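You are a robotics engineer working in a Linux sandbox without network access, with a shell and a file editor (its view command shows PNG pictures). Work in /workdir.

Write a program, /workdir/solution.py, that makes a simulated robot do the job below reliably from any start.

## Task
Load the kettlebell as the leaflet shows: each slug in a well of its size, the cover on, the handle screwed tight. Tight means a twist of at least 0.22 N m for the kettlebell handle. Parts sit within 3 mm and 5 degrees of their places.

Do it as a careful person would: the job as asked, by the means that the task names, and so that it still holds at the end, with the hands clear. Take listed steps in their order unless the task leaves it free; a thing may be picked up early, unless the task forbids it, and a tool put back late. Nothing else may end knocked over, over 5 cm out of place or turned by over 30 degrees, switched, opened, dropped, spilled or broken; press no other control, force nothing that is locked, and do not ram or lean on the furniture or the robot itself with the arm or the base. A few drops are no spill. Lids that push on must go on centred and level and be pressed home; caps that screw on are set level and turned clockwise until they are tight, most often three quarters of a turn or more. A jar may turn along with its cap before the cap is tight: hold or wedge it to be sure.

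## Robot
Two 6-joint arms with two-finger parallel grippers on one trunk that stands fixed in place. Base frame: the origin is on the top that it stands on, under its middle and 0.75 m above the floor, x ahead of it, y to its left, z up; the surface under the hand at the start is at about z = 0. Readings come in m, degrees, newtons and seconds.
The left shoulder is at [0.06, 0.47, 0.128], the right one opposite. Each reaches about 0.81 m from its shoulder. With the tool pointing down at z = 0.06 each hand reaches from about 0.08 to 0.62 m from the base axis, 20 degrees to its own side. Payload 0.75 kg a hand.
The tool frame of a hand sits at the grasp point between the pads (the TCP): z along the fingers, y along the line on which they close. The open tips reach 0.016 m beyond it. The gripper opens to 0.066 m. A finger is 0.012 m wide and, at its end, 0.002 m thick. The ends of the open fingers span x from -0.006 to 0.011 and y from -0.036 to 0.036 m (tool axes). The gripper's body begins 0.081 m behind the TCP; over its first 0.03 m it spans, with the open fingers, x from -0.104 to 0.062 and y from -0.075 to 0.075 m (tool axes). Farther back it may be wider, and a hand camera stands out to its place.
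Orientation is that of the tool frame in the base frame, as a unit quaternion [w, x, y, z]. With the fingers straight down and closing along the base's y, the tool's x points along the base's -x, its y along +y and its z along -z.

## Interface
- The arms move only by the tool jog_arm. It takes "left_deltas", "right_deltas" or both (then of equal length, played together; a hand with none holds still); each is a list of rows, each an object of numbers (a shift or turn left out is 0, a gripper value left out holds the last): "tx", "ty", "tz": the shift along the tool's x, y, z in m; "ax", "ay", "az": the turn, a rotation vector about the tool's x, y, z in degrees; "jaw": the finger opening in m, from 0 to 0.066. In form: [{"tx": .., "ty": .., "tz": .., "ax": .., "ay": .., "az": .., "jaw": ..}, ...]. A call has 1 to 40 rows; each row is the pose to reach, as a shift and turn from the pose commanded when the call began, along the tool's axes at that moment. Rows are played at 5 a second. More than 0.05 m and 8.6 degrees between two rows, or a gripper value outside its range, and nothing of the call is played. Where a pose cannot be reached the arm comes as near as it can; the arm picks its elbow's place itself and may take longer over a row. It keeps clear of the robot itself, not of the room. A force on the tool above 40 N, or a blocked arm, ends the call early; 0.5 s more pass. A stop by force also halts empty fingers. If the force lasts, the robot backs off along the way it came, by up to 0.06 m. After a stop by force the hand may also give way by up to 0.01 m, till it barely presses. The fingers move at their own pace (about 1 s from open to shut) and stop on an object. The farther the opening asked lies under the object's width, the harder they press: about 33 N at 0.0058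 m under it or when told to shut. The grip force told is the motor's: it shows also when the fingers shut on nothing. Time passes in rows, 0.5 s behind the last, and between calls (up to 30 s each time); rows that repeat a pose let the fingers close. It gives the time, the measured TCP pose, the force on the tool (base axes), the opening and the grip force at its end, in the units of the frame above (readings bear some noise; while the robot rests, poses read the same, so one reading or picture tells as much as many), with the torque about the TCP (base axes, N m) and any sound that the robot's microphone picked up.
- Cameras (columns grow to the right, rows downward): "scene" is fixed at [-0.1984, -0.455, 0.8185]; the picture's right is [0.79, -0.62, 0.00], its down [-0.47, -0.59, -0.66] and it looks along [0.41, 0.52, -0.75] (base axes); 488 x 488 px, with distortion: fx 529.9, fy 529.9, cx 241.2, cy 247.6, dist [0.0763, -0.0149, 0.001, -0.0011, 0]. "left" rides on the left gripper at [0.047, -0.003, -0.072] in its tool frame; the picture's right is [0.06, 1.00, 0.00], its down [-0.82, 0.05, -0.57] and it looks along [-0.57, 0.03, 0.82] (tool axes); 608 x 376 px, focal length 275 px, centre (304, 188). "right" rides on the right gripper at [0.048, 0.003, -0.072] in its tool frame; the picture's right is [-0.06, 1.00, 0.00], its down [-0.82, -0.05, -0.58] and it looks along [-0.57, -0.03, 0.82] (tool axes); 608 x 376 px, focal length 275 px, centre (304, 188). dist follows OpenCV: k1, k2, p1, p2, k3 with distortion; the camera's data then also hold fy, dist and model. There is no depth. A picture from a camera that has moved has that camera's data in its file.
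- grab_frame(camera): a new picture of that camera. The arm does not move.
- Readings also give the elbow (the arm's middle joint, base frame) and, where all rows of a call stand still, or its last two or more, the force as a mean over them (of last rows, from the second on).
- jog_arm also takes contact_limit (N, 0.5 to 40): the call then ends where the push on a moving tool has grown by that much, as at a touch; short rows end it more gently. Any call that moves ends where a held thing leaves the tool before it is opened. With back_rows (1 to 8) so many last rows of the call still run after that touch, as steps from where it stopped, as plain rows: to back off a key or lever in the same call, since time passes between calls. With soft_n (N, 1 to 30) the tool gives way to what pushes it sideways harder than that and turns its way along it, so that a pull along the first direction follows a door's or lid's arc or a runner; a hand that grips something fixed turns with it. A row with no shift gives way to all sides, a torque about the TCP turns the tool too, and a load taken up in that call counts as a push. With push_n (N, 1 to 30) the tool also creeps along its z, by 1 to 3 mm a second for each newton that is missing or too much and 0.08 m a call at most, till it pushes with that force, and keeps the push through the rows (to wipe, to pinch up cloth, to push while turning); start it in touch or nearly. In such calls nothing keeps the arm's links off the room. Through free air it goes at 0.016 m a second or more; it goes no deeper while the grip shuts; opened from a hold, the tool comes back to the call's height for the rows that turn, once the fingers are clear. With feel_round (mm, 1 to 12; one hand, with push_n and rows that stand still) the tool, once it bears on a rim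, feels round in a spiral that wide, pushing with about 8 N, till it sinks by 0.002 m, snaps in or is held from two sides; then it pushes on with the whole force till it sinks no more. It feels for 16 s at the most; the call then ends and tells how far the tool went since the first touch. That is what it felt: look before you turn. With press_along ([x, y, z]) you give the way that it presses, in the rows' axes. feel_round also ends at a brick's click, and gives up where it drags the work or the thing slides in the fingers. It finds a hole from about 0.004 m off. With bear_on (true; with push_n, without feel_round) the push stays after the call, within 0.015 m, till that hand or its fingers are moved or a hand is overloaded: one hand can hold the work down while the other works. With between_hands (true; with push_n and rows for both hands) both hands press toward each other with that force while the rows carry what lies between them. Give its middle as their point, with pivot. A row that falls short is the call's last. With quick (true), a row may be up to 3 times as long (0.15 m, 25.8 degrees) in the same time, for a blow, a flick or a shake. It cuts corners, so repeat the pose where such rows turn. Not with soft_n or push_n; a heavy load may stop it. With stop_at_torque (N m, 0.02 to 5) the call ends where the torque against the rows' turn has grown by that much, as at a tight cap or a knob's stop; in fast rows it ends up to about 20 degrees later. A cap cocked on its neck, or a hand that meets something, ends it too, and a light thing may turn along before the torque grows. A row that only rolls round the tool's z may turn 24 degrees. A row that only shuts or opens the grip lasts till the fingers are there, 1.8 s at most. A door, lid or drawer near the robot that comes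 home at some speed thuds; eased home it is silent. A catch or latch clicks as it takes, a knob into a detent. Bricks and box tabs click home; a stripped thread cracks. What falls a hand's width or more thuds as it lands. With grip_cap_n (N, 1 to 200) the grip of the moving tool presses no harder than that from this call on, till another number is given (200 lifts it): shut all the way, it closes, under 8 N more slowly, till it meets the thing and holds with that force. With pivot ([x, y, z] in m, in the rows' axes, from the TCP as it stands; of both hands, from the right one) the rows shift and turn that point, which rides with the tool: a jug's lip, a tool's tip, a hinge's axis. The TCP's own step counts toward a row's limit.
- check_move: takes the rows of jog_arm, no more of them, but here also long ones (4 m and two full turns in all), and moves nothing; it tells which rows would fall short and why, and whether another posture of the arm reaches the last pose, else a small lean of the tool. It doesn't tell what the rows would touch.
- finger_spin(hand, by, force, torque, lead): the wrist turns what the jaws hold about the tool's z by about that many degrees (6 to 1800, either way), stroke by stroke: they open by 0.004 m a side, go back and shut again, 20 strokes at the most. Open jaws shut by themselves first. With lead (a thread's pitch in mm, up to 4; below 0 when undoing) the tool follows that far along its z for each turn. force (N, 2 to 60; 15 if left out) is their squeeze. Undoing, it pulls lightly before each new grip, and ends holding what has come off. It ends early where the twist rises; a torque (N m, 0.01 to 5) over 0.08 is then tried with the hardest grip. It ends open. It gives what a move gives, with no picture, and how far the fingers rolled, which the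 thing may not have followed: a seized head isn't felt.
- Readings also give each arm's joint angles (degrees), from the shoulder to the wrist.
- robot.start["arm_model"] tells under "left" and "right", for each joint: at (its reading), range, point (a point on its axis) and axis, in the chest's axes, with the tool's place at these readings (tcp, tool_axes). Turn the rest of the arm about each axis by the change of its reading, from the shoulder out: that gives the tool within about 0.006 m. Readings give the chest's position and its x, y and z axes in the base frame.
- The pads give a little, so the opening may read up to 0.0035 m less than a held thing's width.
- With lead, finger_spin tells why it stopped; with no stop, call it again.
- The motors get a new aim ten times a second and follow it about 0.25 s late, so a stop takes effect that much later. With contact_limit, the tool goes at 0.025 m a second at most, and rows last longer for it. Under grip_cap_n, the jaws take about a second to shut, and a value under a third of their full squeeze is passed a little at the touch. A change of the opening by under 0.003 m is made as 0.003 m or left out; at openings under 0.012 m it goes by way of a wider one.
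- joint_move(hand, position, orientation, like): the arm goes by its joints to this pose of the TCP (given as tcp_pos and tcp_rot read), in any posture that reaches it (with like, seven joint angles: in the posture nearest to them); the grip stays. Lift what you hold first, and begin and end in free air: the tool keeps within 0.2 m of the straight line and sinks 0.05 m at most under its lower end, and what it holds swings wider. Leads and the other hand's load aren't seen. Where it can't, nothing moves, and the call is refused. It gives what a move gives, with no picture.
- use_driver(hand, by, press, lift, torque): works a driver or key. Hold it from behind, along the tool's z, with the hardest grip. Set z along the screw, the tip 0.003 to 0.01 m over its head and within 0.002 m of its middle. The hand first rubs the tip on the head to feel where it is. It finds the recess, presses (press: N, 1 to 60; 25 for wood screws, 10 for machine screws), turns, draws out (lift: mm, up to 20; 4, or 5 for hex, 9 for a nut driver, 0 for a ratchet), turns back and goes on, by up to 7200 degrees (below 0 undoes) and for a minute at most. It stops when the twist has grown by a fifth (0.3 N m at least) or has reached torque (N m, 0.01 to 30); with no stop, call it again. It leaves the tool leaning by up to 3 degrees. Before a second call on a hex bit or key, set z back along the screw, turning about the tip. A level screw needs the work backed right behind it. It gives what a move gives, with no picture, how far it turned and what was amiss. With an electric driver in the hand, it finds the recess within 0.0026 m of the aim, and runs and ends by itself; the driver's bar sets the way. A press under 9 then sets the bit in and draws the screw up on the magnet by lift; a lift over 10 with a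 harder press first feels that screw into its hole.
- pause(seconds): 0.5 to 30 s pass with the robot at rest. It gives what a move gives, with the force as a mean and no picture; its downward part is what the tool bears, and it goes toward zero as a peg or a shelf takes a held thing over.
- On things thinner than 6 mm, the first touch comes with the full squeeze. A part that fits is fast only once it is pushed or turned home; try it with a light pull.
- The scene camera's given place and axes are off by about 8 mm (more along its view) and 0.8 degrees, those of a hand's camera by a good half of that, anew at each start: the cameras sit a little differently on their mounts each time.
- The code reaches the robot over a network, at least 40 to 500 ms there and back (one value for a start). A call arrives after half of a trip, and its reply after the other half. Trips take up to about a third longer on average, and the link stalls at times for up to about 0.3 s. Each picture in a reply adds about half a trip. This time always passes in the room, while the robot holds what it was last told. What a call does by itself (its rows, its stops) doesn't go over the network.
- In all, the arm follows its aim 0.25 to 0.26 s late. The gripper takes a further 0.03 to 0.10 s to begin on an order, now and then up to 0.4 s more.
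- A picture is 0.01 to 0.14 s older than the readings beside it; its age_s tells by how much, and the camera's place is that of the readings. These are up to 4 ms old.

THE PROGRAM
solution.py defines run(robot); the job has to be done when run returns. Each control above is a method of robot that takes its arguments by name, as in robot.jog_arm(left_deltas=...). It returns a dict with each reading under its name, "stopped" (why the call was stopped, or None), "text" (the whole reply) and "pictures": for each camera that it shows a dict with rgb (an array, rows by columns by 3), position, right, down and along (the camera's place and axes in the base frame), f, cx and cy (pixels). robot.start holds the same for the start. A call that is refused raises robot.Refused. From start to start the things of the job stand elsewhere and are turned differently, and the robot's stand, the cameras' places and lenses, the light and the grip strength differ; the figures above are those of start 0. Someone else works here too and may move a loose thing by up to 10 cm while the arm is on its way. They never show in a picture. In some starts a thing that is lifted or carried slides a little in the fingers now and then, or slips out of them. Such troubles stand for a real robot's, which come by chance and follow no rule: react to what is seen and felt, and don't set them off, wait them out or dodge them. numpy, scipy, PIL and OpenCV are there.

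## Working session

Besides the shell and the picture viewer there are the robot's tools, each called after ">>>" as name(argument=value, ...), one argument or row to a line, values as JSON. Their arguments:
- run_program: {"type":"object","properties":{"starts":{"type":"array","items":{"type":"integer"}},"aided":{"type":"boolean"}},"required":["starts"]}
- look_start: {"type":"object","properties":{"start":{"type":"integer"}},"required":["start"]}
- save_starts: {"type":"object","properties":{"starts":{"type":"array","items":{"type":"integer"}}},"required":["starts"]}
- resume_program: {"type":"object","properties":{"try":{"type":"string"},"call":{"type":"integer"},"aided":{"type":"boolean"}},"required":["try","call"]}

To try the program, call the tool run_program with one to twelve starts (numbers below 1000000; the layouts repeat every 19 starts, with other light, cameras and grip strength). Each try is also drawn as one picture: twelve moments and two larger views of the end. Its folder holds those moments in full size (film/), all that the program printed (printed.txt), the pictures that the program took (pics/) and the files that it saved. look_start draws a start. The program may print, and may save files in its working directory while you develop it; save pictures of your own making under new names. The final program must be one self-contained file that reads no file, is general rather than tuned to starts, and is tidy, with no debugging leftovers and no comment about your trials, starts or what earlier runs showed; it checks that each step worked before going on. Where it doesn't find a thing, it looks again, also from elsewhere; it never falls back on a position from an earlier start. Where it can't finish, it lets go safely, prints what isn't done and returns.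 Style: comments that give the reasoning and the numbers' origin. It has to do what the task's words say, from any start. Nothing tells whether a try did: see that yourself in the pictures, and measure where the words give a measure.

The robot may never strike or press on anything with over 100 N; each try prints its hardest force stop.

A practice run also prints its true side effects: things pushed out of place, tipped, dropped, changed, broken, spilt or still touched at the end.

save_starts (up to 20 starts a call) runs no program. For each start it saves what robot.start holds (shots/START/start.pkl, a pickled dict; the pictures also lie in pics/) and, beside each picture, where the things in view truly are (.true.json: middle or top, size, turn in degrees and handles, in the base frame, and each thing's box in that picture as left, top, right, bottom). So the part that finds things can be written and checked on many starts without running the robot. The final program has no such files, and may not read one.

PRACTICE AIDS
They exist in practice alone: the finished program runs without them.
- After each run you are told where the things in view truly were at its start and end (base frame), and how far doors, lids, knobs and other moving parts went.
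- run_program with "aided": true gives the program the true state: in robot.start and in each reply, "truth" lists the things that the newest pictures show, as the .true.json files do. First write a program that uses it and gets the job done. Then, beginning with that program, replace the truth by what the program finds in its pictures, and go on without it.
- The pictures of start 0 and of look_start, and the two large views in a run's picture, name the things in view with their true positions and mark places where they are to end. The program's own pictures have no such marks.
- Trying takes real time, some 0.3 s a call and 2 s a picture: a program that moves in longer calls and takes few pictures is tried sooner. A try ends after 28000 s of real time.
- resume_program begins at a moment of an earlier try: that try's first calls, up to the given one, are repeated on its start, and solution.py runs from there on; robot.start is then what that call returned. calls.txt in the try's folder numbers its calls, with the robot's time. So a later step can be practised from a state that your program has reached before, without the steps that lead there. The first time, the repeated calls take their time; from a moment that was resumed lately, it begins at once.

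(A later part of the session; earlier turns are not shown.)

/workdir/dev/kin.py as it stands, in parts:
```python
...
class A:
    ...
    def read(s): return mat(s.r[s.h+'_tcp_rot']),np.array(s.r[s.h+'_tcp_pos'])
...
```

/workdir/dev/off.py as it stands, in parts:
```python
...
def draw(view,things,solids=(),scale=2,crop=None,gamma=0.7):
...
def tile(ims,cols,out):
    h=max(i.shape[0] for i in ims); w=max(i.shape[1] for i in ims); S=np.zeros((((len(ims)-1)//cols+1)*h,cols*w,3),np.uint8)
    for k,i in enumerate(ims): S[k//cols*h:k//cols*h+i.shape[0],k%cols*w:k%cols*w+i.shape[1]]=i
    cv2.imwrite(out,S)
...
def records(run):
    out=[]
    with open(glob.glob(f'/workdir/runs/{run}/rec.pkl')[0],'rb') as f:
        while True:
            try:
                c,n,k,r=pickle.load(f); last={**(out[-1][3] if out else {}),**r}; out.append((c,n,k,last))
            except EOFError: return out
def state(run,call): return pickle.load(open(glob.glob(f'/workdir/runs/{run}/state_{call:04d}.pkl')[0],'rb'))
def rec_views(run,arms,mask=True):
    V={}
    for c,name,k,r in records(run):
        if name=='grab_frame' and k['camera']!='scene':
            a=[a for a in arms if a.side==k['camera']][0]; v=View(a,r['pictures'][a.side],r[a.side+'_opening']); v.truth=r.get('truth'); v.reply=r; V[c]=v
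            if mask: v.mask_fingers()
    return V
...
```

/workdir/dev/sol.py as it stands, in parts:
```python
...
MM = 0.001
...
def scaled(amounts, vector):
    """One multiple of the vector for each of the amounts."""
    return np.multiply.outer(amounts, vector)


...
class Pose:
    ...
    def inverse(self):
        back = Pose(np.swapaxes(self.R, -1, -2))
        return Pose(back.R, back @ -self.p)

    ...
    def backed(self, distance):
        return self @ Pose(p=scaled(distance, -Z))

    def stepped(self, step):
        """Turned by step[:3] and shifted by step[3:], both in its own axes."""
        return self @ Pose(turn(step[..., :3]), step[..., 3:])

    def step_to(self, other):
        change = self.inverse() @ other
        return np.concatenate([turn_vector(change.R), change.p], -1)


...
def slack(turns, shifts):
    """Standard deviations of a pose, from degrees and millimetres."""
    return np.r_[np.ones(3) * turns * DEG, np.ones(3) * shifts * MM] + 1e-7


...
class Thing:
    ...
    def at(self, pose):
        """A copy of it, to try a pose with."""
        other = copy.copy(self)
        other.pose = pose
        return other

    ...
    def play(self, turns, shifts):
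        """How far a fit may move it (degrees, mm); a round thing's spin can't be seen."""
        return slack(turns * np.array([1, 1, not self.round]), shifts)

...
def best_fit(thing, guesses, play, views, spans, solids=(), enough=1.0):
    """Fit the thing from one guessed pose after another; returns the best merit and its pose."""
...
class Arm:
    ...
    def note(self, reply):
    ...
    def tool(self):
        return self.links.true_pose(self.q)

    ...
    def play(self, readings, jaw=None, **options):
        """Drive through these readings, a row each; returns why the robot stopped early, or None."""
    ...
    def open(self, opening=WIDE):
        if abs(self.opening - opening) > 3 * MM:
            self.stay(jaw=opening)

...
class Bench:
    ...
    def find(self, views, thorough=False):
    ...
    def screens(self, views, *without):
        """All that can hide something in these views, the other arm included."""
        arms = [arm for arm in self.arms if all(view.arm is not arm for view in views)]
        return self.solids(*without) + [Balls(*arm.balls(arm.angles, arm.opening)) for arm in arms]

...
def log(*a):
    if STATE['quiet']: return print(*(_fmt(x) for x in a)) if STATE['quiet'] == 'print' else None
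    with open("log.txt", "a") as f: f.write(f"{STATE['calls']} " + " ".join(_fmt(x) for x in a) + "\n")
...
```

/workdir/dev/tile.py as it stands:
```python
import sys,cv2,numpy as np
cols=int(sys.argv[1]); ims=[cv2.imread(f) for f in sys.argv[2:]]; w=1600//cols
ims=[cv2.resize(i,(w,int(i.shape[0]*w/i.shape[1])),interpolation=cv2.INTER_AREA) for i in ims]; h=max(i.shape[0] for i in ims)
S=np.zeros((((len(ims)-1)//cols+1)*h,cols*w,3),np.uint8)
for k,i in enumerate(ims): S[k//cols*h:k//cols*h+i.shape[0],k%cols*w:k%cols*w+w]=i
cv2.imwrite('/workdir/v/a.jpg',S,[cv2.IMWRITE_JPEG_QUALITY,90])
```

View /workdir/v/a.jpg

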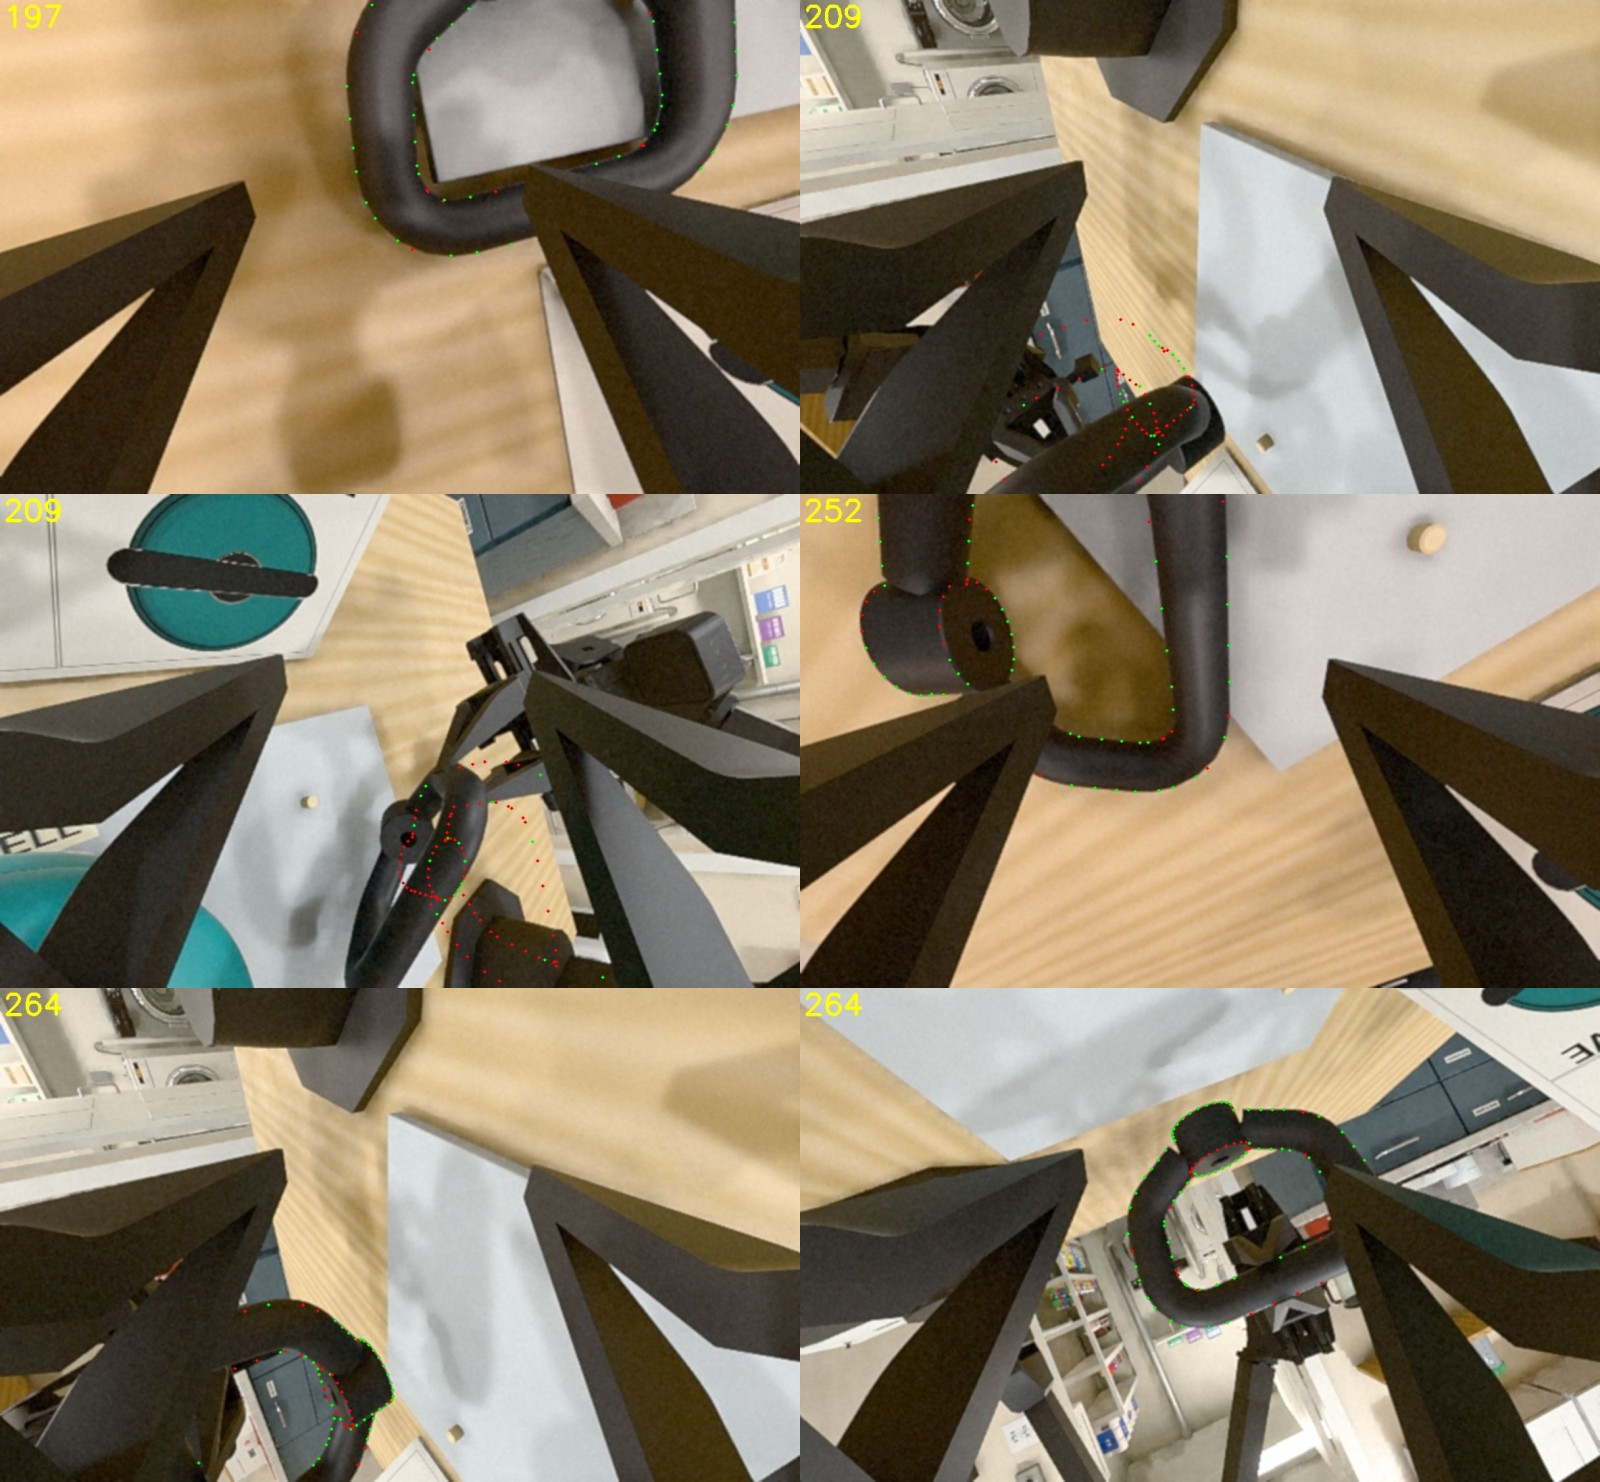

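```bash
cd /workdir && cat dev/off.py | head -80; ls runs/024_start107/film; sed -n 200,217p runs/024_start107/calls.txt | cut -c1-200; grep -h "PICK handle" runs/02[0-4]*/log.txt | awk '$7>30' | cut -c1-160
```

```text
import sys; sys.path.insert(0,'/workdir/dev')
from sol import *
import pickle,time
np.set_printoptions(precision=2,suppress=True,linewidth=180)
START=pickle.load(open('/workdir/shots/0/start.pkl','rb'))
class FakeRobot: start=START; Refused=KeyboardInterrupt
def FakeArm(h): return Arm(FakeRobot,h)
def draw(view,things,solids=(),scale=2,crop=None,gamma=0.7):
    im=cv2.resize((255*(np.clip(view.rgb,0,255)/255)**gamma).astype(np.uint8)[...,::-1],None,fx=scale,fy=scale,interpolation=cv2.INTER_CUBIC)
    allp=[]
    for t in things:
        e=Edges(t,view,list(things)+list(solids),2); u,_=view.project(t.pose@e.local); m=e.matched(); allp.append(u)
        for p,k in zip(u,m): cv2.circle(im,tuple(np.round((p*scale-0.5)*4).astype(int)),7,(0,255,0) if k else (0,0,255),-1,cv2.LINE_AA,2)
    if crop:
        u=np.vstack(allp); c=((u.min(0)+u.max(0))/2*scale) if len(u) else np.array([100,100])
        im=cv2.getRectSubPix(im,(crop,crop),(float(round(c[0])),float(round(c[1]))))
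    return im
def tile(ims,cols,out):
    h=max(i.shape[0] for i in ims); w=max(i.shape[1] for i in ims); S=np.zeros((((len(ims)-1)//cols+1)*h,cols*w,3),np.uint8)
    for k,i in enumerate(ims): S[k//cols*h:k//cols*h+i.shape[0],k%cols*w:k%cols*w+i.shape[1]]=i
    cv2.imwrite(out,S)
def load5(run):
    log=pickle.load(open(f'/workdir/runs/{run}/log.pkl','rb')); arms={h:FakeArm(h) for h in ('left','right')}
    views=[View(arms[l['hand']],l['pic'],l['read'][l['hand']+'_opening']) for l in log[1:] if l['read'][l['hand']+'_opening']>0.01]
    return arms,views,log[0]['truth']
import glob,os
def survey(run):
    """calibrated views of a saved survey (calibration cached)"""
    d=glob.glob(f'/workdir/runs/{run}')[0]; start,log,g=pickle.load(open(d+'/survey.pkl','rb'))
    class Rb: pass
    Rb.start=start; arms={h:Arm(Rb,h) for h in ('left','right')}
    views=[View(arms[l['hand']],l['pic'],l['opening']) for l in log]
    T={}
    for l in log+[start,g]:
        for t in l.get('truth') or []: T[t['name'],tuple(np.round(t['centre'],2))]=t
    T=list(T.values())
    if os.path.exists(d+'/calib.pkl'):
        A,W,bp,op=pickle.load(open(d+'/calib.pkl','rb'))
        for h,(m,e) in A.items(): arms[h].mount,arms[h].links.error=m,e
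        for v,w in zip(views,W): v.wobble=w; v.place(); v.mask_fingers()
        body,board=Body(bp),Board(op)
    else:
        for a in arms.values(): find_mount(a,[v for v in views if v.arm is a])
        body,board=fit_arms(views)
        pickle.dump(({h:(a.mount,a.links.error) for h,a in arms.items()},[v.wobble for v in views],body.pose,board.pose),open(d+'/calib.pkl','wb'))
    return arms,views,T,body,board
RUNS=[os.path.basename(os.path.dirname(p)) for p in sorted(glob.glob('/workdir/runs/*/survey.pkl'))]
def gauge(T,body):
    b=[t for t in T if t['name']=='kettlebell body'][0]
    return body.pose@level(np.r_[b['centre'][:2],Body.HEIGHT],b['yaw']*DEG).inverse()
PAL=np.array([[255,0,255],[0,0,0],[160,160,0],[200,200,200],[120,180,220],[0,220,255],[0,0,255]],np.uint8)
def greys(arms,views,board):
    for a in arms.values(): a.grey=board_colour(board,[v for v in views if v.arm is a])
STATE['quiet']=True
def records(run):
    out=[]
    with open(glob.glob(f'/workdir/runs/{run}/rec.pkl')[0],'rb') as f:
        while True:
            try:
                c,n,k,r=pickle.load(f); last={**(out[-1][3] if out else {}),**r}; out.append((c,n,k,last))
            except EOFError: return out
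def state(run,call): return pickle.load(open(glob.glob(f'/workdir/runs/{run}/state_{call:04d}.pkl')[0],'rb'))
def rec_views(run,arms,mask=True):
    V={}
    for c,name,k,r in records(run):
        if name=='grab_frame' and k['camera']!='scene':
            a=[a for a in arms if a.side==k['camera']][0]; v=View(a,r['pictures'][a.side],r[a.side+'_opening']); v.truth=r.get('truth'); v.reply=r; V[c]=v
            if mask: v.mask_fingers()
    return V
def to_survey(run):
    """write survey.pkl from a recorded run so that survey(run) works"""
    R=records(run); log=[dict(hand=k['camera'],pic=r['pictures'][k['camera']],opening=r[k['camera']+'_opening'],truth=r.get('truth')) for c,n,k,r in R if n=='grab_frame'][:16]
    pickle.dump((R[0][3],log,{}),open(f'/workdir/runs/{run}/survey.pkl','wb'))
def from_pics(run,count=16):
    """write survey.pkl from the pictures of an unlogged run (needs shots/START)"""
    import json
    d=f'/workdir/runs/{run}'; n=run.split('start')[1]; start=pickle.load(open(f'/workdir/shots/{n}/start.pkl','rb')); log=[]
    for f in [f for f in sorted(glob.glob(d+'/pics/*.png')) if '/000_' not in f][:count]:
        pic={k:np.array(v) for k,v in json.load(open(f[:-3]+'json')).items()}; pic['rgb']=cv2.imread(f)[...,::-1].copy()
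        log.append(dict(hand=f.split('_')[-1][:-4],pic=pic,opening=0.0659))
00_0s.png
01_26s.png
02_64s.png
03_122s.png
04_155s.png
05_226s.png
06_280s.png
07_388s.png
08_486s.png
09_604s.png
10_828s.png
11_897s.png
200 439.2 s jog_arm
201 440.1 s jog_arm
202 441.7 s jog_arm
203 444.1 s jog_arm
204 452.4 s jog_arm
205 461.6 s jog_arm
206 463.4 s jog_arm
207 463.6 s grab_frame
208 472.9 s jog_arm
209 473.2 s grab_frame
210 486.1 s jog_arm
211 494.4 s jog_arm
212 496.1 s jog_arm
213 497.5 s jog_arm
214 499.1 s jog_arm
215 501.5 s jog_arm
216 504.0 s jog_arm
217 506.7 s jog_arm
262 PICK handle [362.9 -207.5 34.0] tilt 95.6 cost 4.32 right lean 35.6 60.8 open 53.1 to [234.3 -204.2 12.0] 0.000
286 PICK handle [236.5 -200.6 12.3] tilt 0.53 cost 0.68 right lean 12.3 12.0 open 53.1 to [188.1 -9.47 135.8] 0.000
198 PICK handle [382.5 60.1 33.3] tilt 92.7 cost 4.07 left lean 5.45 6.23 open 53.1 to [323.4 174.3 35.3] 96.3
213 PICK handle [325.0 173.5 34.7] tilt 95.1 cost 3.10 left lean 0.91 96.0 open 53.1 to [352.4 199.6 12.0] 0.000
233 PICK handle [354.6 194.7 12.5] tilt 0.81 cost 0.88 left lean 18.6 18.9 open 53.1 to [285.0 2.03 135.8] 0.000
194 PICK handle [323.2 -343.7 37.3] tilt 101.6 cost 4.55 right lean 30.3 77.0 open 53.1 to [280.0 -322.8 12.0] 0.000
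250 PICK handle [259.9 -457.0 19.0] tilt 87.4 cost 3.36 right lean 1.97 88.0 open 53.1 to [280.0 -322.8 12.0] 0.000
271 PICK handle [277.9 -321.0 12.1] tilt 0.45 cost 0.46 right lean 5.55 6.00 open 53.1 to [318.8 -121.9 135.8] 0.000
236 PICK handle [387.8 -101.2 23.7] tilt 90.0 cost 5.61 right lean 15.2 75.6 open 53.1 to [134.7 -215.7 12.0] 0.000
259 PICK handle [135.7 -216.5 12.6] tilt 0.61 cost 0.58 right lean 8.48 8.48 open 53.1 to [188.4 -20.2 135.8] 0.000
```

```bash
cd /workdir && cat > dev/t1.py <<'EOF'
from off import *
import glob,re
# all side-post / bar picks of lying handles: grip params and outcome
for d in sorted(glob.glob('/workdir/runs/0[12]*/log.txt')):
    run=d.split('/')[-2]; L=open(d).read().split('\n')
    for i,l in enumerate(L):
        m=re.match(r'(\d+) PICK handle .* tilt ([\d.]+) cost ([\d.]+) (\w+) lean ([\d.]+) ([\d.]+) .* ([\d.]+)$',l)
        if m and float(m[2])>30 and float(m[7])<30:
            out=[x for x in L[i:i+25] if ' grip handle' in x or 'TROUBLE' in x or ' shut ' in x][:2]
            desc=''
            try:
                job=state(run,int(m[1])); job=job if not isinstance(job,tuple) else job[0]
                R=records(run); c=int([x for x in out if ' shut ' in x][0].split()[0])
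                r=[r for cc,n,k,r in R if cc==c][0]
                arm=[a for a in job.arms if a.side==m[4]][0]; arm.note(r)
                h=[p for p in job.loose if p.name=='handle'][0]
                g=h.pose.inverse()@arm.tool
                desc=f'p {g.p/MM} y {g.R[:,1]} z {g.R[:,2]}'
            except Exception as e: desc=repr(e)[:40]
            print(run,m[1],m[2],m[3],m[5],m[6],desc,'|',' | '.join(x[:14] if 'shut' in x else x[4:22]+x[x.find('moved'):] for x in out))
EOF
cd dev && OMP_NUM_THREADS=1 python3 t1.py
```

```text
013_start38 171 95.5 2.23 15.5 80.0 p [ -3.37   8.38 113.13] y [ 0.01  0.16 -0.99] z [-0.01 -0.99 -0.16] | 179 shut 23.4 
013_start41 251 93.4 2.18 9.74 85.0 p [  1.13   8.23 106.36] y [ 0.01 -0.08  1.  ] z [ 0.01 -1.   -0.08] | 259 shut 23.5 
013_start44 230 81.9 2.06 17.0 65.0 p [ -1.     7.6  110.79] y [ 0.01 -0.42  0.91] z [ 0.   -0.91 -0.42] | 238 shut 23.2 
013_start45 212 95.5 2.00 20.5 75.0 p [  1.25   7.14 117.88] y [ 0.01  0.24 -0.97] z [-0.   -0.97 -0.24] | 221 shut 23.2 
014_start39 310 95.7 4.03 0.31 96.0 p [-0.94  5.98 94.09] y [0.   0.1  0.99] z [ 0.   -0.99  0.1 ] | 318 shut 20.4  | grip handle 0.49 [moved [8.19 -23.9 -2.41] 9.50
014_start49 267 95.2 3.61 15.1 95.8 p [  0.63   3.45 106.71] y [0.01 0.1  0.99] z [ 0.27 -0.96  0.1 ] | 275 shut 23.6  | grip handle 0.66 [moved [1.87 -6.54 -0.94] 0.57
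014_start50 206 101.5 4.35 30.1 77.0 p [-55.91   5.18  61.94] y [0.96 0.21 0.16] z [ 0.25 -0.94 -0.23] | 215 shut 23.5  | grip handle 0.62 [moved [-2.59 3.35 -3.55] 0.95
014_start52 201 89.9 5.31 30.0 60.8 p [64.18  8.48 58.57] y [-0.99  0.03  0.17] z [-0.11 -0.87 -0.48] | 210 shut 23.8  | grip handle 0.63 [moved [0.57 1.16 -3.23] 0.79
017_start46 230 96.3 3.65 13.1 95.8 p [  4.27   5.35 105.14] y [-0.01 -0.1  -0.99] z [-0.28 -0.96  0.1 ] | 238 shut 23.5  | grip handle 0.61 [moved [-2.82 2.09 -1.52] 1.30
017_start53 312 102.4 4.22 27.4 95.2 p [  4.65   8.15 107.51] y [-0.   -0.11 -0.99] z [-0.49 -0.87  0.1 ] | 320 shut 23.6  | grip handle 0.46 [moved [0.60 3.29 1.24] 2.40
017_start56 177 96.2 3.95 28.1 95.2 p [  5.51   6.33 105.09] y [ 0.   -0.12 -0.99] z [-0.49 -0.86  0.1 ] | 185 shut 23.5  | grip handle 0.53 [moved [0.80 -0.41 -1.08] 0.21
017_start59 704 95.2 3.15 0.82 96.0 p [ -0.88   6.68 108.53] y [0.   0.11 0.99] z [ 0.   -0.99  0.11] | 713 shut 23.4  | grip handle 0.46 [moved [0.35 3.20 -1.31] 0.82
018_start48 251 95.6 3.88 0.40 96.0 p [-0.22  6.24 97.85] y [0.   0.1  0.99] z [ 0.01 -0.99  0.1 ] | 259 shut 31.6  | TROUBLE the fingerk
018_start48 296 90.5 3.50 2.48 88.0 p [ -2.49   7.74 107.42] y [ 0.01 -0.03  1.  ] z [-0.01 -1.   -0.03] | 303 shut 23.2  | grip handle 0.55 [moved [-0.080 0.31 0.26] 1.85
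018_start60 337 93.7 2.23 7.58 88.0 p [ -2.5    6.36 107.01] y [ 0.   -0.02  1.  ] z [ 0.02 -1.   -0.02] | 345 shut 23.5  | grip handle 0.63 [moved [0.074 2.48 0.32] 0.23
018_start63 215 81.9 2.15 9.93 72.0 p [ -1.88   7.86 109.77] y [-0.   -0.31  0.95] z [ 0.   -0.95 -0.31] | 223 shut 23.5  | grip handle 0.63 [moved [0.98 0.76 -0.83] 1.34
018_start64 260 95.2 2.11 15.2 80.0 p [ -0.49   6.75 115.48] y [ 0.02  0.16 -0.99] z [ 0.   -0.99 -0.16] | 268 shut 23.6  | TROUBLE injected d2
019_start48 200 95.6 4.10 35.5 60.8 p [63.53  6.99 60.81] y [ 0.98 -0.03 -0.18] z [-0.11 -0.88 -0.46] | 208 shut 24.4  | grip handle 0.55 [moved [-3.97 1.17 -4.84] 1.83
019_start62 377 96.0 3.63 0.048 96.0 p [ -0.6    8.67 105.49] y [0.01 0.13 0.99] z [-0.   -0.99  0.13] | 385 shut 23.7  | grip handle 0.65 [moved [-0.18 -3.04 -0.33] 1.04
019_start63 180 81.9 2.14 18.0 64.0 p [ -2.19   7.45 110.94] y [ 0.   -0.44  0.9 ] z [ 0.   -0.9  -0.44] | 188 shut 23.3  | grip handle 0.65 [moved [0.96 0.71 -1.12] 1.27
019_start63 248 102.5 4.24 30.2 77.0 p [-63.13   7.44  59.07] y [0.97 0.16 0.17] z [ 0.2  -0.96 -0.22] | 256 shut 23.5  | grip handle 0.48 [moved [-1.67 -1.69 -3.07] 4.25
019_start64 214 95.6 2.98 0.37 96.0 p [  0.41   6.55 105.56] y [ 0.01 -0.11 -0.99] z [-0.   -0.99  0.11] | 222 shut 23.4  | TROUBLE injected d2
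019_start64 261 95.5 3.00 0.52 96.0 p [  0.77   8.33 107.09] y [ 0.   -0.11 -0.99] z [ 0.   -0.99  0.11] | 268 shut 23.2  | grip handle 0.54 [moved [0.38 -0.40 0.071] 0.50
019_start64 317 102.8 4.23 28.7 74.2 p [-62.58   7.36  59.33] y [ 0.98 -0.11  0.17] z [-0.07 -0.96 -0.26] | 324 shut 23.8  | grip handle 0.66 [moved [0.50 1.61 -0.91] 1.81
024_start105 262 95.6 4.32 35.6 60.8 p [61.82  5.87 59.82] y [ 0.98 -0.03 -0.18] z [-0.11 -0.88 -0.47] | 271 shut 24.6  | grip handle 0.55 [moved [1.26 7.31 -5.88] 3.93
024_start106 213 95.1 3.10 0.91 96.0 p [  0.32   4.02 105.48] y [-0.01  0.1   0.99] z [-0.   -0.99  0.1 ] | 220 shut 23.3  | grip handle 0.73 [moved [0.074 -3.10 -0.54] 0.86
024_start107 194 101.6 4.55 30.3 77.0 p [-62.83   6.74  60.09] y [0.97 0.18 0.16] z [ 0.22 -0.95 -0.23] | 202 shut 23.5  | grip handle 0.20 [moved [3.14 -4.75 -0.070] 7.16
024_start107 250 87.4 3.36 1.97 88.0 p [ -0.84  10.45 108.81] y [ 0.   -0.02  1.  ] z [ 0.01 -1.   -0.02] | 257 shut 23.5  | grip handle 0.65 [moved [1.07 0.45 -1.65] 2.10
024_start109 236 90.0 5.61 15.2 75.6 p [62.8   6.93 59.01] y [ 0.98 -0.03 -0.17] z [-0.08 -0.97 -0.25] | 245 shut 23.9  | grip handle 0.59 [moved [-0.57 1.30 -2.94] 0.85
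```

```bash
cd /workdir && cat runs/023_start107/printed.txt | cut -c1-200; ls runs/023_start107/pics/*.png | sed 's/.*\///' | tr '\n' ' '; echo; grep -h " shut " runs/0[12]*/log.txt | awk '{print $4}' | sort -n | awk '{a[NR]=$1}END{print a[1],a[int(NR/10)],a[int(NR/2)],a[NR]}'; for r in 014_start50 014_start52 019_start48 019_start63 019_start64 024_start105 024_start107 024_start109; do echo $r $(grep -h " shut " runs/$r/log.txt | awk '{print $4}' | tr '\n' ' '); done; grep -h "creep" runs/01[3-9]*/log.txt runs/02*/log.txt | awk '{print $NF}' | sort -n | tail -25 | tr '\n' ' '
```

```text
Trouble: the handle is not in the hand as expected.
Trouble: the handle is not in the hand as expected.
Trouble: the handle is not in the hand as expected.
Trouble: the handle is not in the hand as expected.
The kettlebell is loaded and its handle is tight.
000_left.png 000_right.png 000_scene.png 004_left.png 006_left.png 009_left.png 011_left.png 014_left.png 017_left.png 019_left.png 022_left.png 026_right.png 029_right.png 031_right.png 034_right.png 036_right.png 039_right.png 041_right.png 044_right.png 047_right.png 058_right.png 069_right.png 071_right.png 084_right.png 097_right.png 101_left.png 112_left.png 121_left.png 125_right.png 135_right.png 149_right.png 151_right.png 161_right.png 175_right.png 179_left.png 189_left.png 200_left.png 203_right.png 213_left.png 216_left.png 228_left.png 230_left.png 234_right.png 245_left.png 247_left.png 260_left.png 262_left.png 264_left.png 266_left.png 268_left.png 270_left.png 273_left.png 275_left.png 278_right.png 280_right.png 282_right.png 284_right.png 287_right.png 289_right.png 291_right.png 293_right.png 296_right.png 307_left.png 310_left.png 322_left.png 324_left.png 326_left.png 328_left.png 330_left.png 332_left.png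 334_left.png 337_left.png 340_right.png 342_right.png 344_right.png 346_right.png 348_right.png 350_right.png 352_right.png 355_right.png 357_right.png 369_left.png 371_left.png 385_left.png 387_left.png 389_left.png 391_left.png 393_left.png 395_left.png 397_left.png 399_left.png 403_right.png 405_right.png 407_right.png 409_right.png 411_right.png 413_right.png 415_right.png 417_right.png 420_right.png 430_left.png 432_left.png 443_left.png 445_left.png 447_left.png 449_left.png 451_left.png 453_left.png 455_left.png 458_left.png 461_right.png 463_right.png 465_right.png 467_right.png 469_right.png 471_right.png 473_right.png 475_right.png 478_right.png 488_left.png 490_left.png 497_left.png 502_right.png 513_left.png 515_left.png 526_left.png 529_left.png 532_right.png 540_right.png 548_right.png 556_right.png 565_right.png 572_right.png 580_right.png 589_right.png 600_right.png 610_right.png 612_right.png 
19.5 21.7 32.4 33.7
014_start50 26.2 26.2 26.1 26.2 26.4 26.5 26.1 26.3 25.6 25.9
014_start52 33.4 32.9 33.4 32.7 33.6 33.0 32.7 33.4 33.3
019_start48 33.3 32.6 32.6 33.4 32.4 33.2 32.5 33.0 32.9
019_start63 32.8 33.3 33.1 32.9 32.8 32.5 33.3 32.9 33.1 32.8
019_start64 33.1 32.6 33.7 33.0 32.8 33.5 32.7 33.2 32.7 33.2 33.1 33.0
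024_start105 30.8 30.9 31.3 30.6 31.2 30.7 30.8 30.8 30.6 31.2
024_start107 23.2 23.1 22.8 22.8 22.9 22.9 23.1 22.9 23.2 22.9
024_start109 33.2 33.0 32.8 33.0 33.1 32.6 32.8 32.8 33.5 33.5
10.9 11.0 11.1 11.1 11.2 11.3 11.3 11.4 11.4 11.8 12.0 12.1 12.1 12.3 12.4 12.5 12.8 12.8 13.0 13.0 13.3 14.1 15.0 15.4 16.8 
```

```bash
cd /workdir && R=runs/023_start107/pics && python3 dev/tile.py 3 $R/234_right.png $R/245_left.png $R/247_left.png $R/296_right.png $R/307_left.png $R/310_left.png $R/357_right.png $R/369_left.png $R/371_left.png $R/420_right.png $R/430_left.png $R/432_left.png $R/478_right.png $R/488_left.png $R/490_left.png
```

```text
(no output)
```

View /workdir/v/a.jpg

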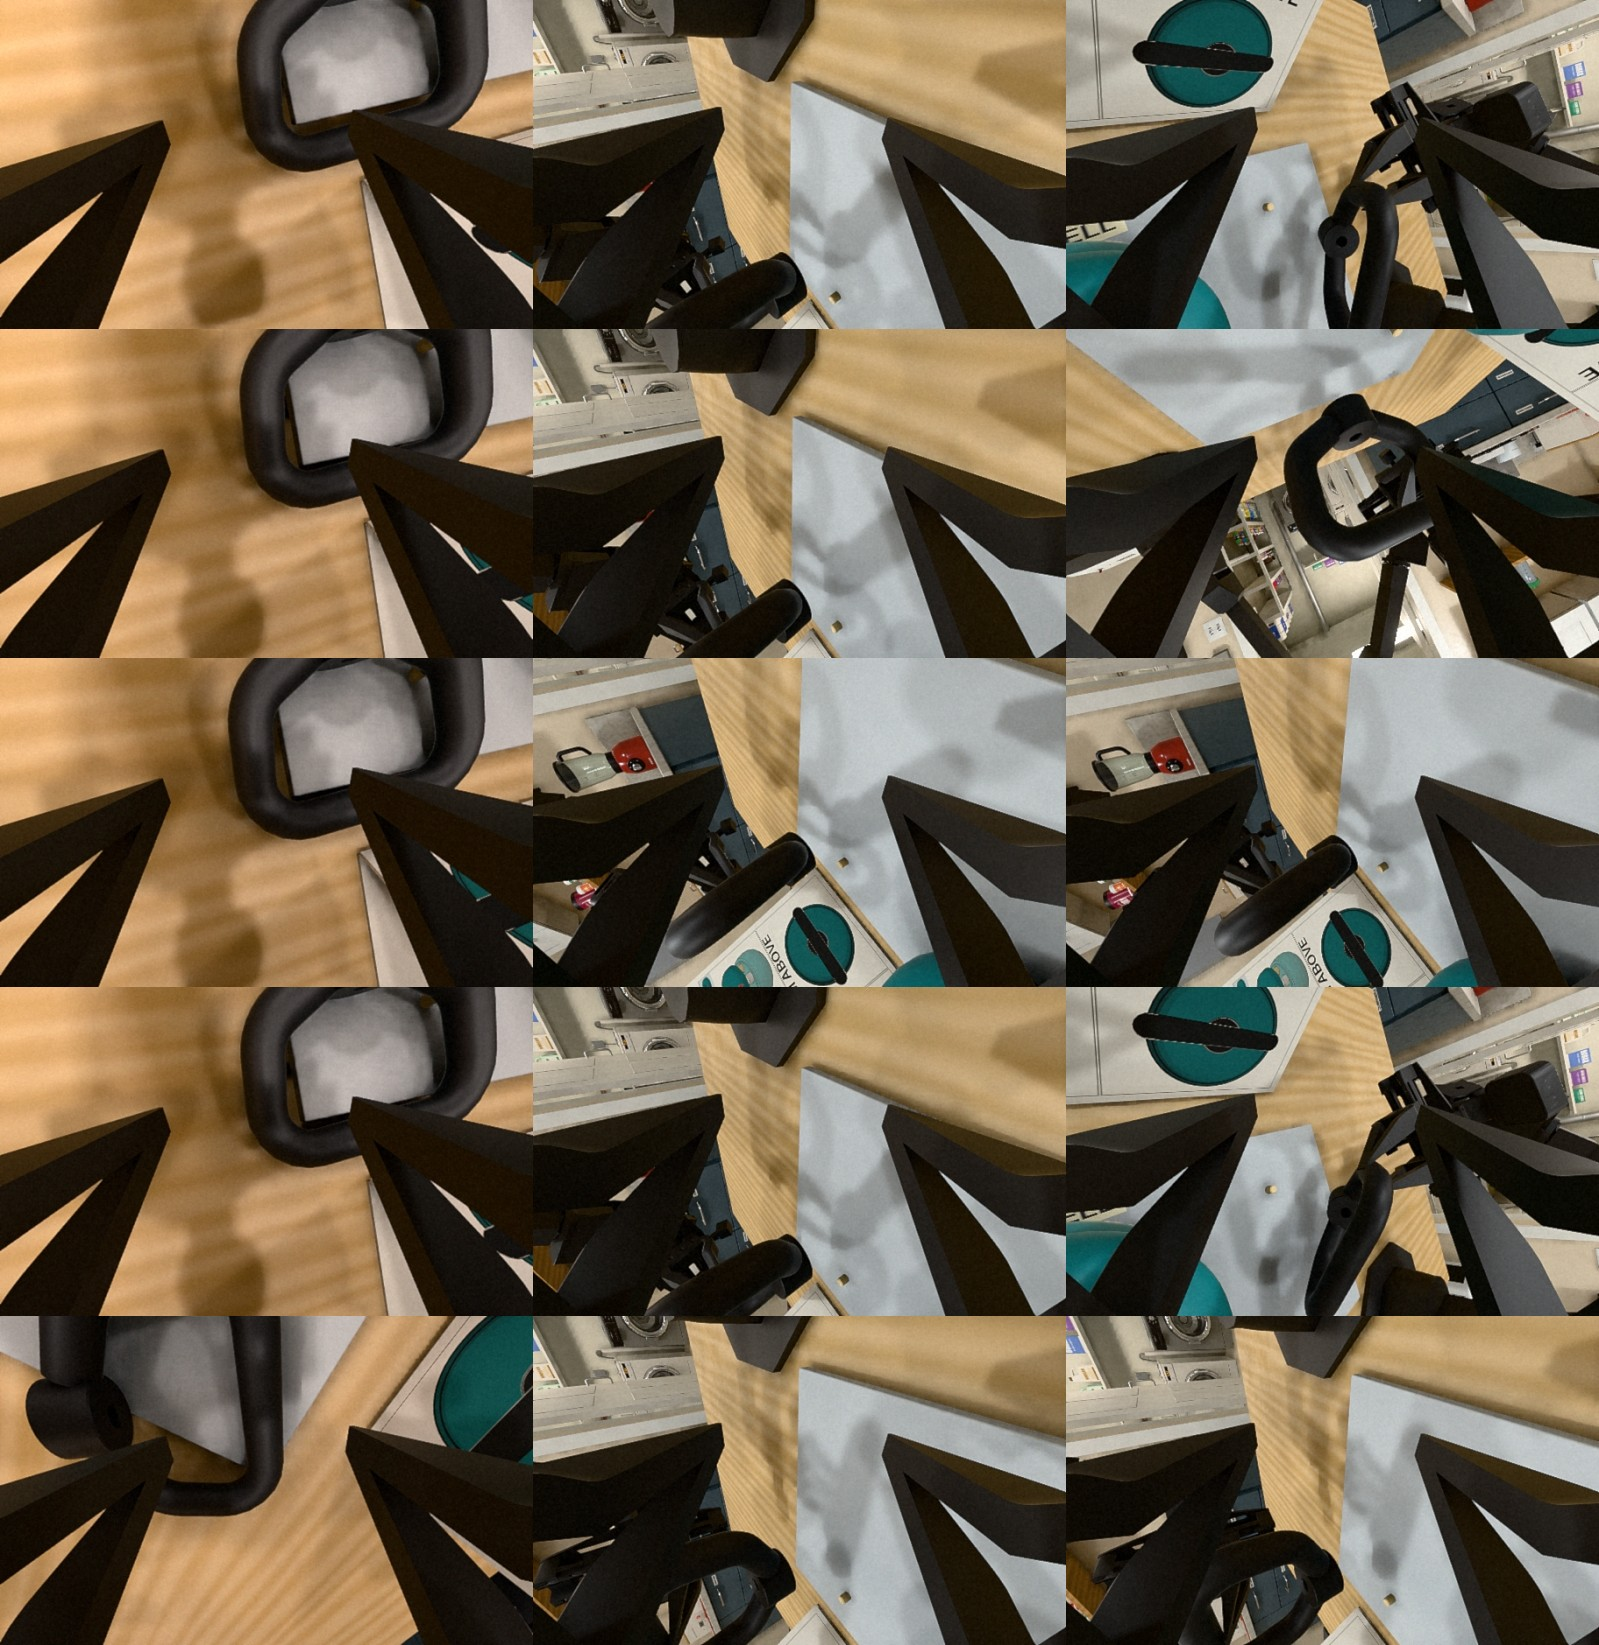

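```bash
cd /workdir && cat > dev/t2.py <<'EOF'
from off import *
run='024_start107'; job=state(run,194); R=records(run); V=rec_views(run,job.arms)
left,right=job.arms; h=[p for p in job.loose if p.name=='handle'][0]
rep=lambda c:[r for cc,n,k,r in R if cc==c][0]
right.note(rep(202)); grip=right.tool.inverse()@h.pose
for a in job.arms: a.note(rep(209))
h.pose=right.tool@grip; right.load,right.grip=h,grip
views=[V[207],V[209]]; solids=job.screens(views,h); pinch=right.tool.backed(-8*MM)
for name,slip,rounds in (('wide',slack([25,12,3],[5,1,5]),((1.3,60,(10,6,4,2,2)),(0.25,12,(3,2,2)))),
                         ('wide3',slack([25,12,3],[5,1,5]),((1.3,60,(16,10,6,4,2,2)),(0.5,30,(10,6,4,2,2)),(0.2,12,(3,2,2))))):
  for seed in range(6):
    ch=np.random.default_rng(seed); best=h.pose; t=time.time(); ms=[]
    for size,count,spans in rounds:
        steps=ch.normal(size=(count,6))*scaled(np.linspace(0,size,count),slip)
        most,best=best_fit(h,pinch.stepped(steps)@pinch.inverse()@best,h.play(4,3),views,spans,solids); ms.append(most)
    d=pinch.step_to(best@h.pose.inverse()@pinch)
    print(name,seed,np.array(ms),d/U,round(time.time()-t,1))
tile([draw(v,[h.at(best)],solids) for v in views],1,'/workdir/v/a.jpg')
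EOF
cd dev && OMP_NUM_THREADS=1 python3 t2.py
```

```text
wide 0 [0.3  0.33] [17.52 -0.34  2.99 -0.38 -0.64  5.11] 3.5
wide 1 [0.27 0.33] [19.31  2.47 -3.3  -5.84  0.08  4.48] 3.4
wide 2 [0.31 0.34] [18.22  0.47  0.58 -2.45 -0.46  4.51] 3.3
wide 3 [0.22 0.18] [-14.97  -2.29  -3.23  -6.07   2.69 -11.86] 3.3
wide 4 [0.34 0.33] [17.72  0.08  2.16 -1.43  0.11  5.39] 3.4
wide 5 [0.32 0.32] [17.67 -0.03  2.34 -1.19 -0.06  5.3 ] 3.3
wide3 0 [0.34 0.34 0.35] [19.39  2.61 -3.6  -6.02  0.09  4.46] 5.4
wide3 1 [0.3  0.34 0.34] [19.36  2.52 -3.4  -5.9   0.09  4.47] 5.2
wide3 2 [0.35 0.35 0.34] [19.4   2.59 -3.51 -5.96  0.08  4.47] 5.3
wide3 3 [0.22 0.33 0.32] [19.24  2.07 -3.03 -5.5   0.14  4.28] 5.1
wide3 4 [0.34 0.34 0.32] [17.7  -0.04  2.12 -1.38  0.12  5.31] 5.8
wide3 5 [0.31 0.34 0.32] [17.65 -0.15  2.59 -0.87 -0.28  5.18] 6.0
```

View /workdir/v/a.jpg

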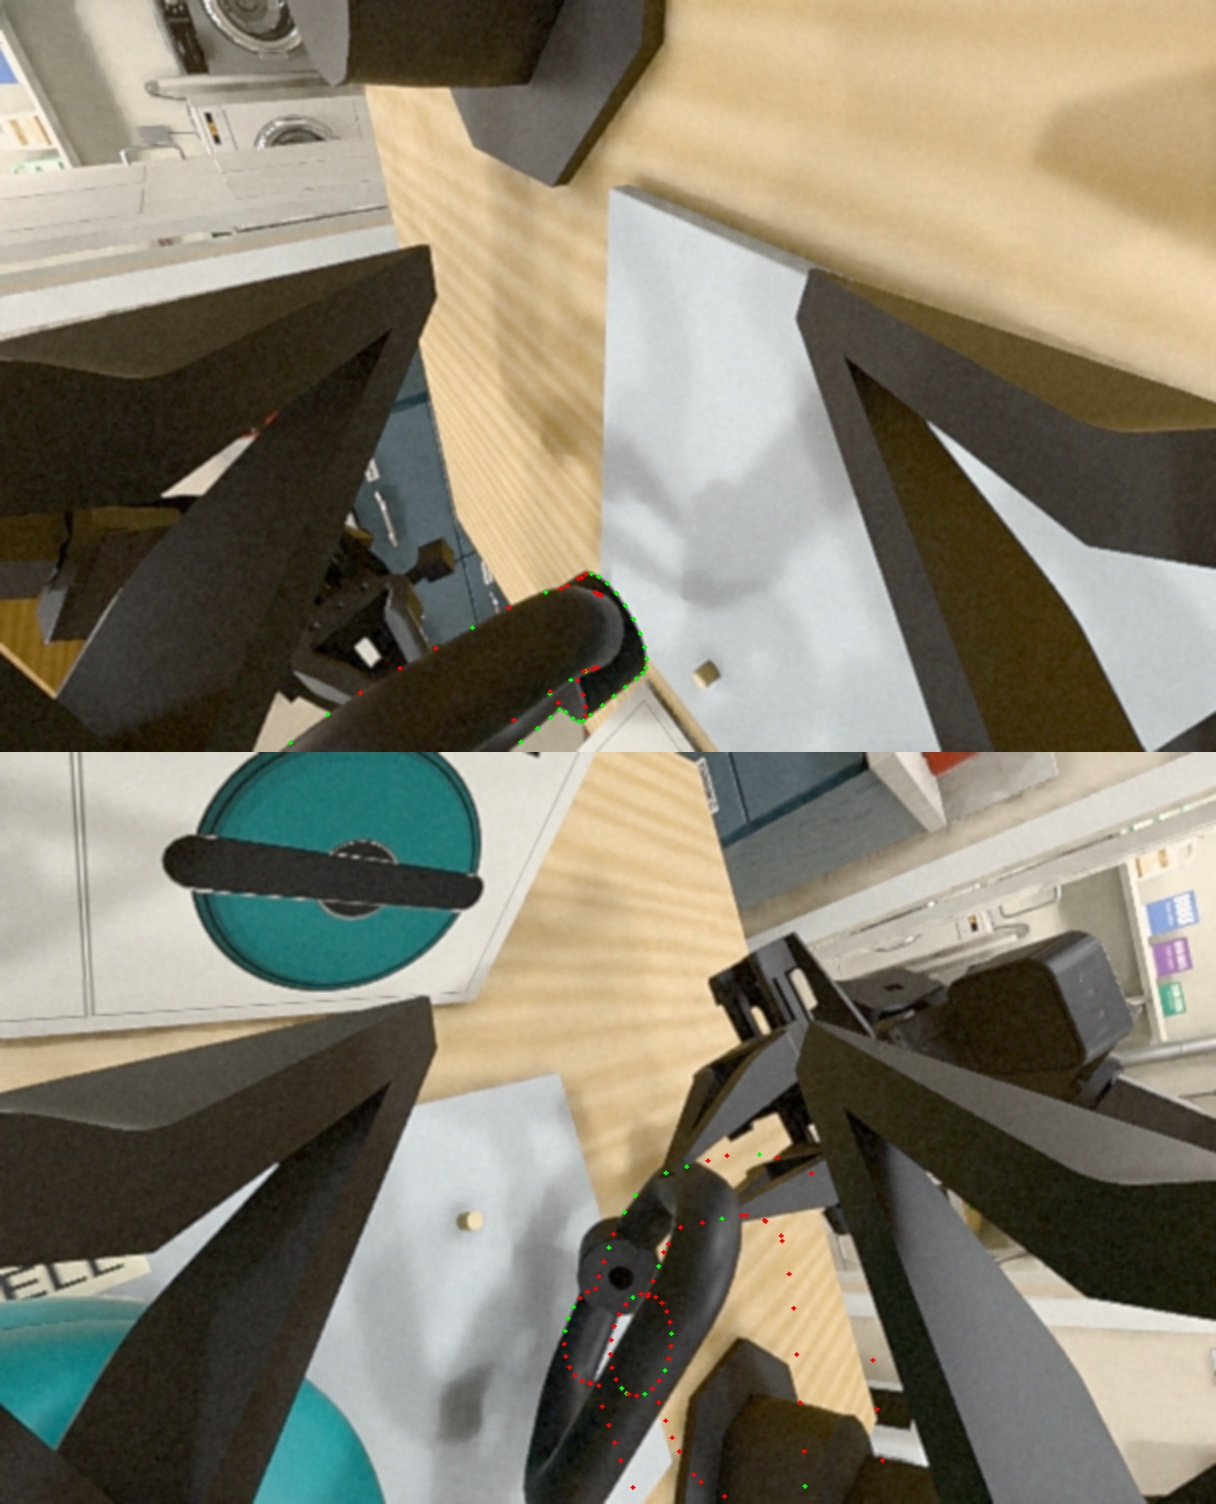

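```bash
cd /workdir && cat dev/dry.py dev/par.sh dev/ed.py; ls dev/*.py | tr '\n' ' '; cat dev/faults.json; cat use.sh
```

```text
"""kinematic dry run of the planning on saved surveys / true layouts"""
from off import *
import sol,traceback
def play(self,readings,jaw=None,**o):
    Q=np.vstack([self.q,readings]); s=self.links.forward(Q[:-1]).step_to(self.links.forward(Q[1:])); STATE['calls']+=1; STATE['time']+=0.2*len(readings)+0.7
    if norm(s[:,:2]).max()>6.5*DEG or norm(s[:,3:]).max()>0.036: print('   big row',norm(s[:,:3]).max()/DEG,norm(s[:,3:]).max())
    if self.links.room(readings).min()<-8*DEG: print('   beyond limit',readings[self.links.room(readings).argmin()]/DEG,traceback.extract_stack()[-4].name)
    self.q=readings[-1]; self.reply=dict(self.reply,stopped=None)
    if jaw is not None: self.opening=min(max(jaw,self.want),0.066)
    if self.load: self.load.pose=self.tool@self.grip
Arm.play=play
class FV:
    def __init__(s,a): s.arm=a; s.camera=a.tool@a.mount
Arm.picture=lambda a:FV(a)
Job.sits=Bench.search_grip=Bench.refit=Bench.refit_on_body=Bench.follow_body=lambda *a,**k:True
pick=Bench.pick
def p2(s,t): t.arm.want=t.part.width; s.trace.append(f"{t.part.name[:2]}{t.arm.side[0].upper()}{180-(t.part.pose@t.alike@t.grip).tilt/DEG:.0f}>{180-(t.goal@t.grip).tilt/DEG:.0f}{chr(95)*int(t.goal.tilt>1)}:{t.cost:.1f}"); pick(s,t)
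Bench.pick=p2
def job_of(r):
    arms,views,T,body,board=survey(r); found,lf,cl=pickle.load(open(f'/workdir/runs/{r}/found.pkl','rb'))
    J=Job(FakeRobot); J.body,J.board,J.loose=body,board,found; J.fixtures=[Level(0),Trunk(Pose()),board,lf,*cl]; J.trace=[]
    for a in J.arms: a.q=Arm.PARKED.copy()
    return J
if __name__=='__main__':
  for r in sys.argv[1:]:
    J=job_of(r); t0=time.time(); STATE['calls']=STATE['time']=0
    try:
        while J.missing(): J.advance()
        J.park()
    except Trouble as e: J.trace.append('TROUBLE '+str(e)+' '+'>'.join(f.name for f in traceback.extract_tb(e.__traceback__)[2:]))
    print(r[4:],*J.trace,STATE['calls'],round(STATE['time']),round(time.time()-t0),flush=True)
#!/bin/bash
# par.sh script.py : runs it on all saved surveys, on two cores
cd /workdir; ./build.sh dev/sol.py; cd dev; export OMP_NUM_THREADS=1
R=($(ls -d ../runs/${2:-*}/survey.pkl | cut -d/ -f3)); n=$(( (${#R[@]}+1)/2 ))
python3 $1 ${R[@]:0:$n} > /tmp/a.txt 2>&1 & python3 $1 ${R[@]:$n} > /tmp/b.txt 2>&1; wait; cat /tmp/a.txt /tmp/b.txt
def sub(f,a,b,n=1):
    import glob; f=glob.glob(f'/workdir/src/{f}*')[0] if isinstance(f,int) else f
    s=open(f).read(); assert s.count(a)==n,(f,a,s.count(a)); open(f,'w').write(s.replace(a,b))
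def between(f,a,b,new):
    """replace from the start of a up to the start of b (None: end of file)"""
    import glob; f=glob.glob(f'/workdir/src/{f}*')[0]
    s=open(f).read(); assert s.count(a)==1,(f,a,s.count(a)); i=s.index(a); j=len(s) if b is None else s.index(b,i+1); open(f,'w').write(s[:i]+new+s[j:])
dev/a1.py dev/a2.py dev/a3.py dev/base.py dev/collect.py dev/dry.py dev/ed.py dev/fault.py dev/fing.py dev/fit0.py dev/fit1.py dev/fit2.py dev/fit3.py dev/hooks.py dev/kin.py dev/lag.py dev/lag2.py dev/mem.py dev/off.py dev/plan.py dev/shape.py dev/sol.py dev/survey_opt.py dev/t1.py dev/t10.py dev/t11.py dev/t12.py dev/t13.py dev/t14.py dev/t15.py dev/t16.py dev/t17.py dev/t18.py dev/t19.py dev/t2.py dev/t20.py dev/t3.py dev/t4.py dev/t5.py dev/t6.py dev/t7.py dev/t8.py dev/t9.py dev/tile.py dev/tq.py dev/x1.py dev/x2.py dev/x3.py dev/x4.py dev/x5.py dev/x6.py {"62":["off:co","drop:ha"],"63":["off:ha"],"64":["lost:ha"],"59":["off:st"]}
#!/bin/sh
# use.sh NAME : solution.py becomes a stub that runs dev/NAME.py
cd /workdir; ./build.sh dev/sol.py; printf "import sys; sys.path.insert(0,'/workdir/dev')\nfrom $1 import run\n" > solution.py
```

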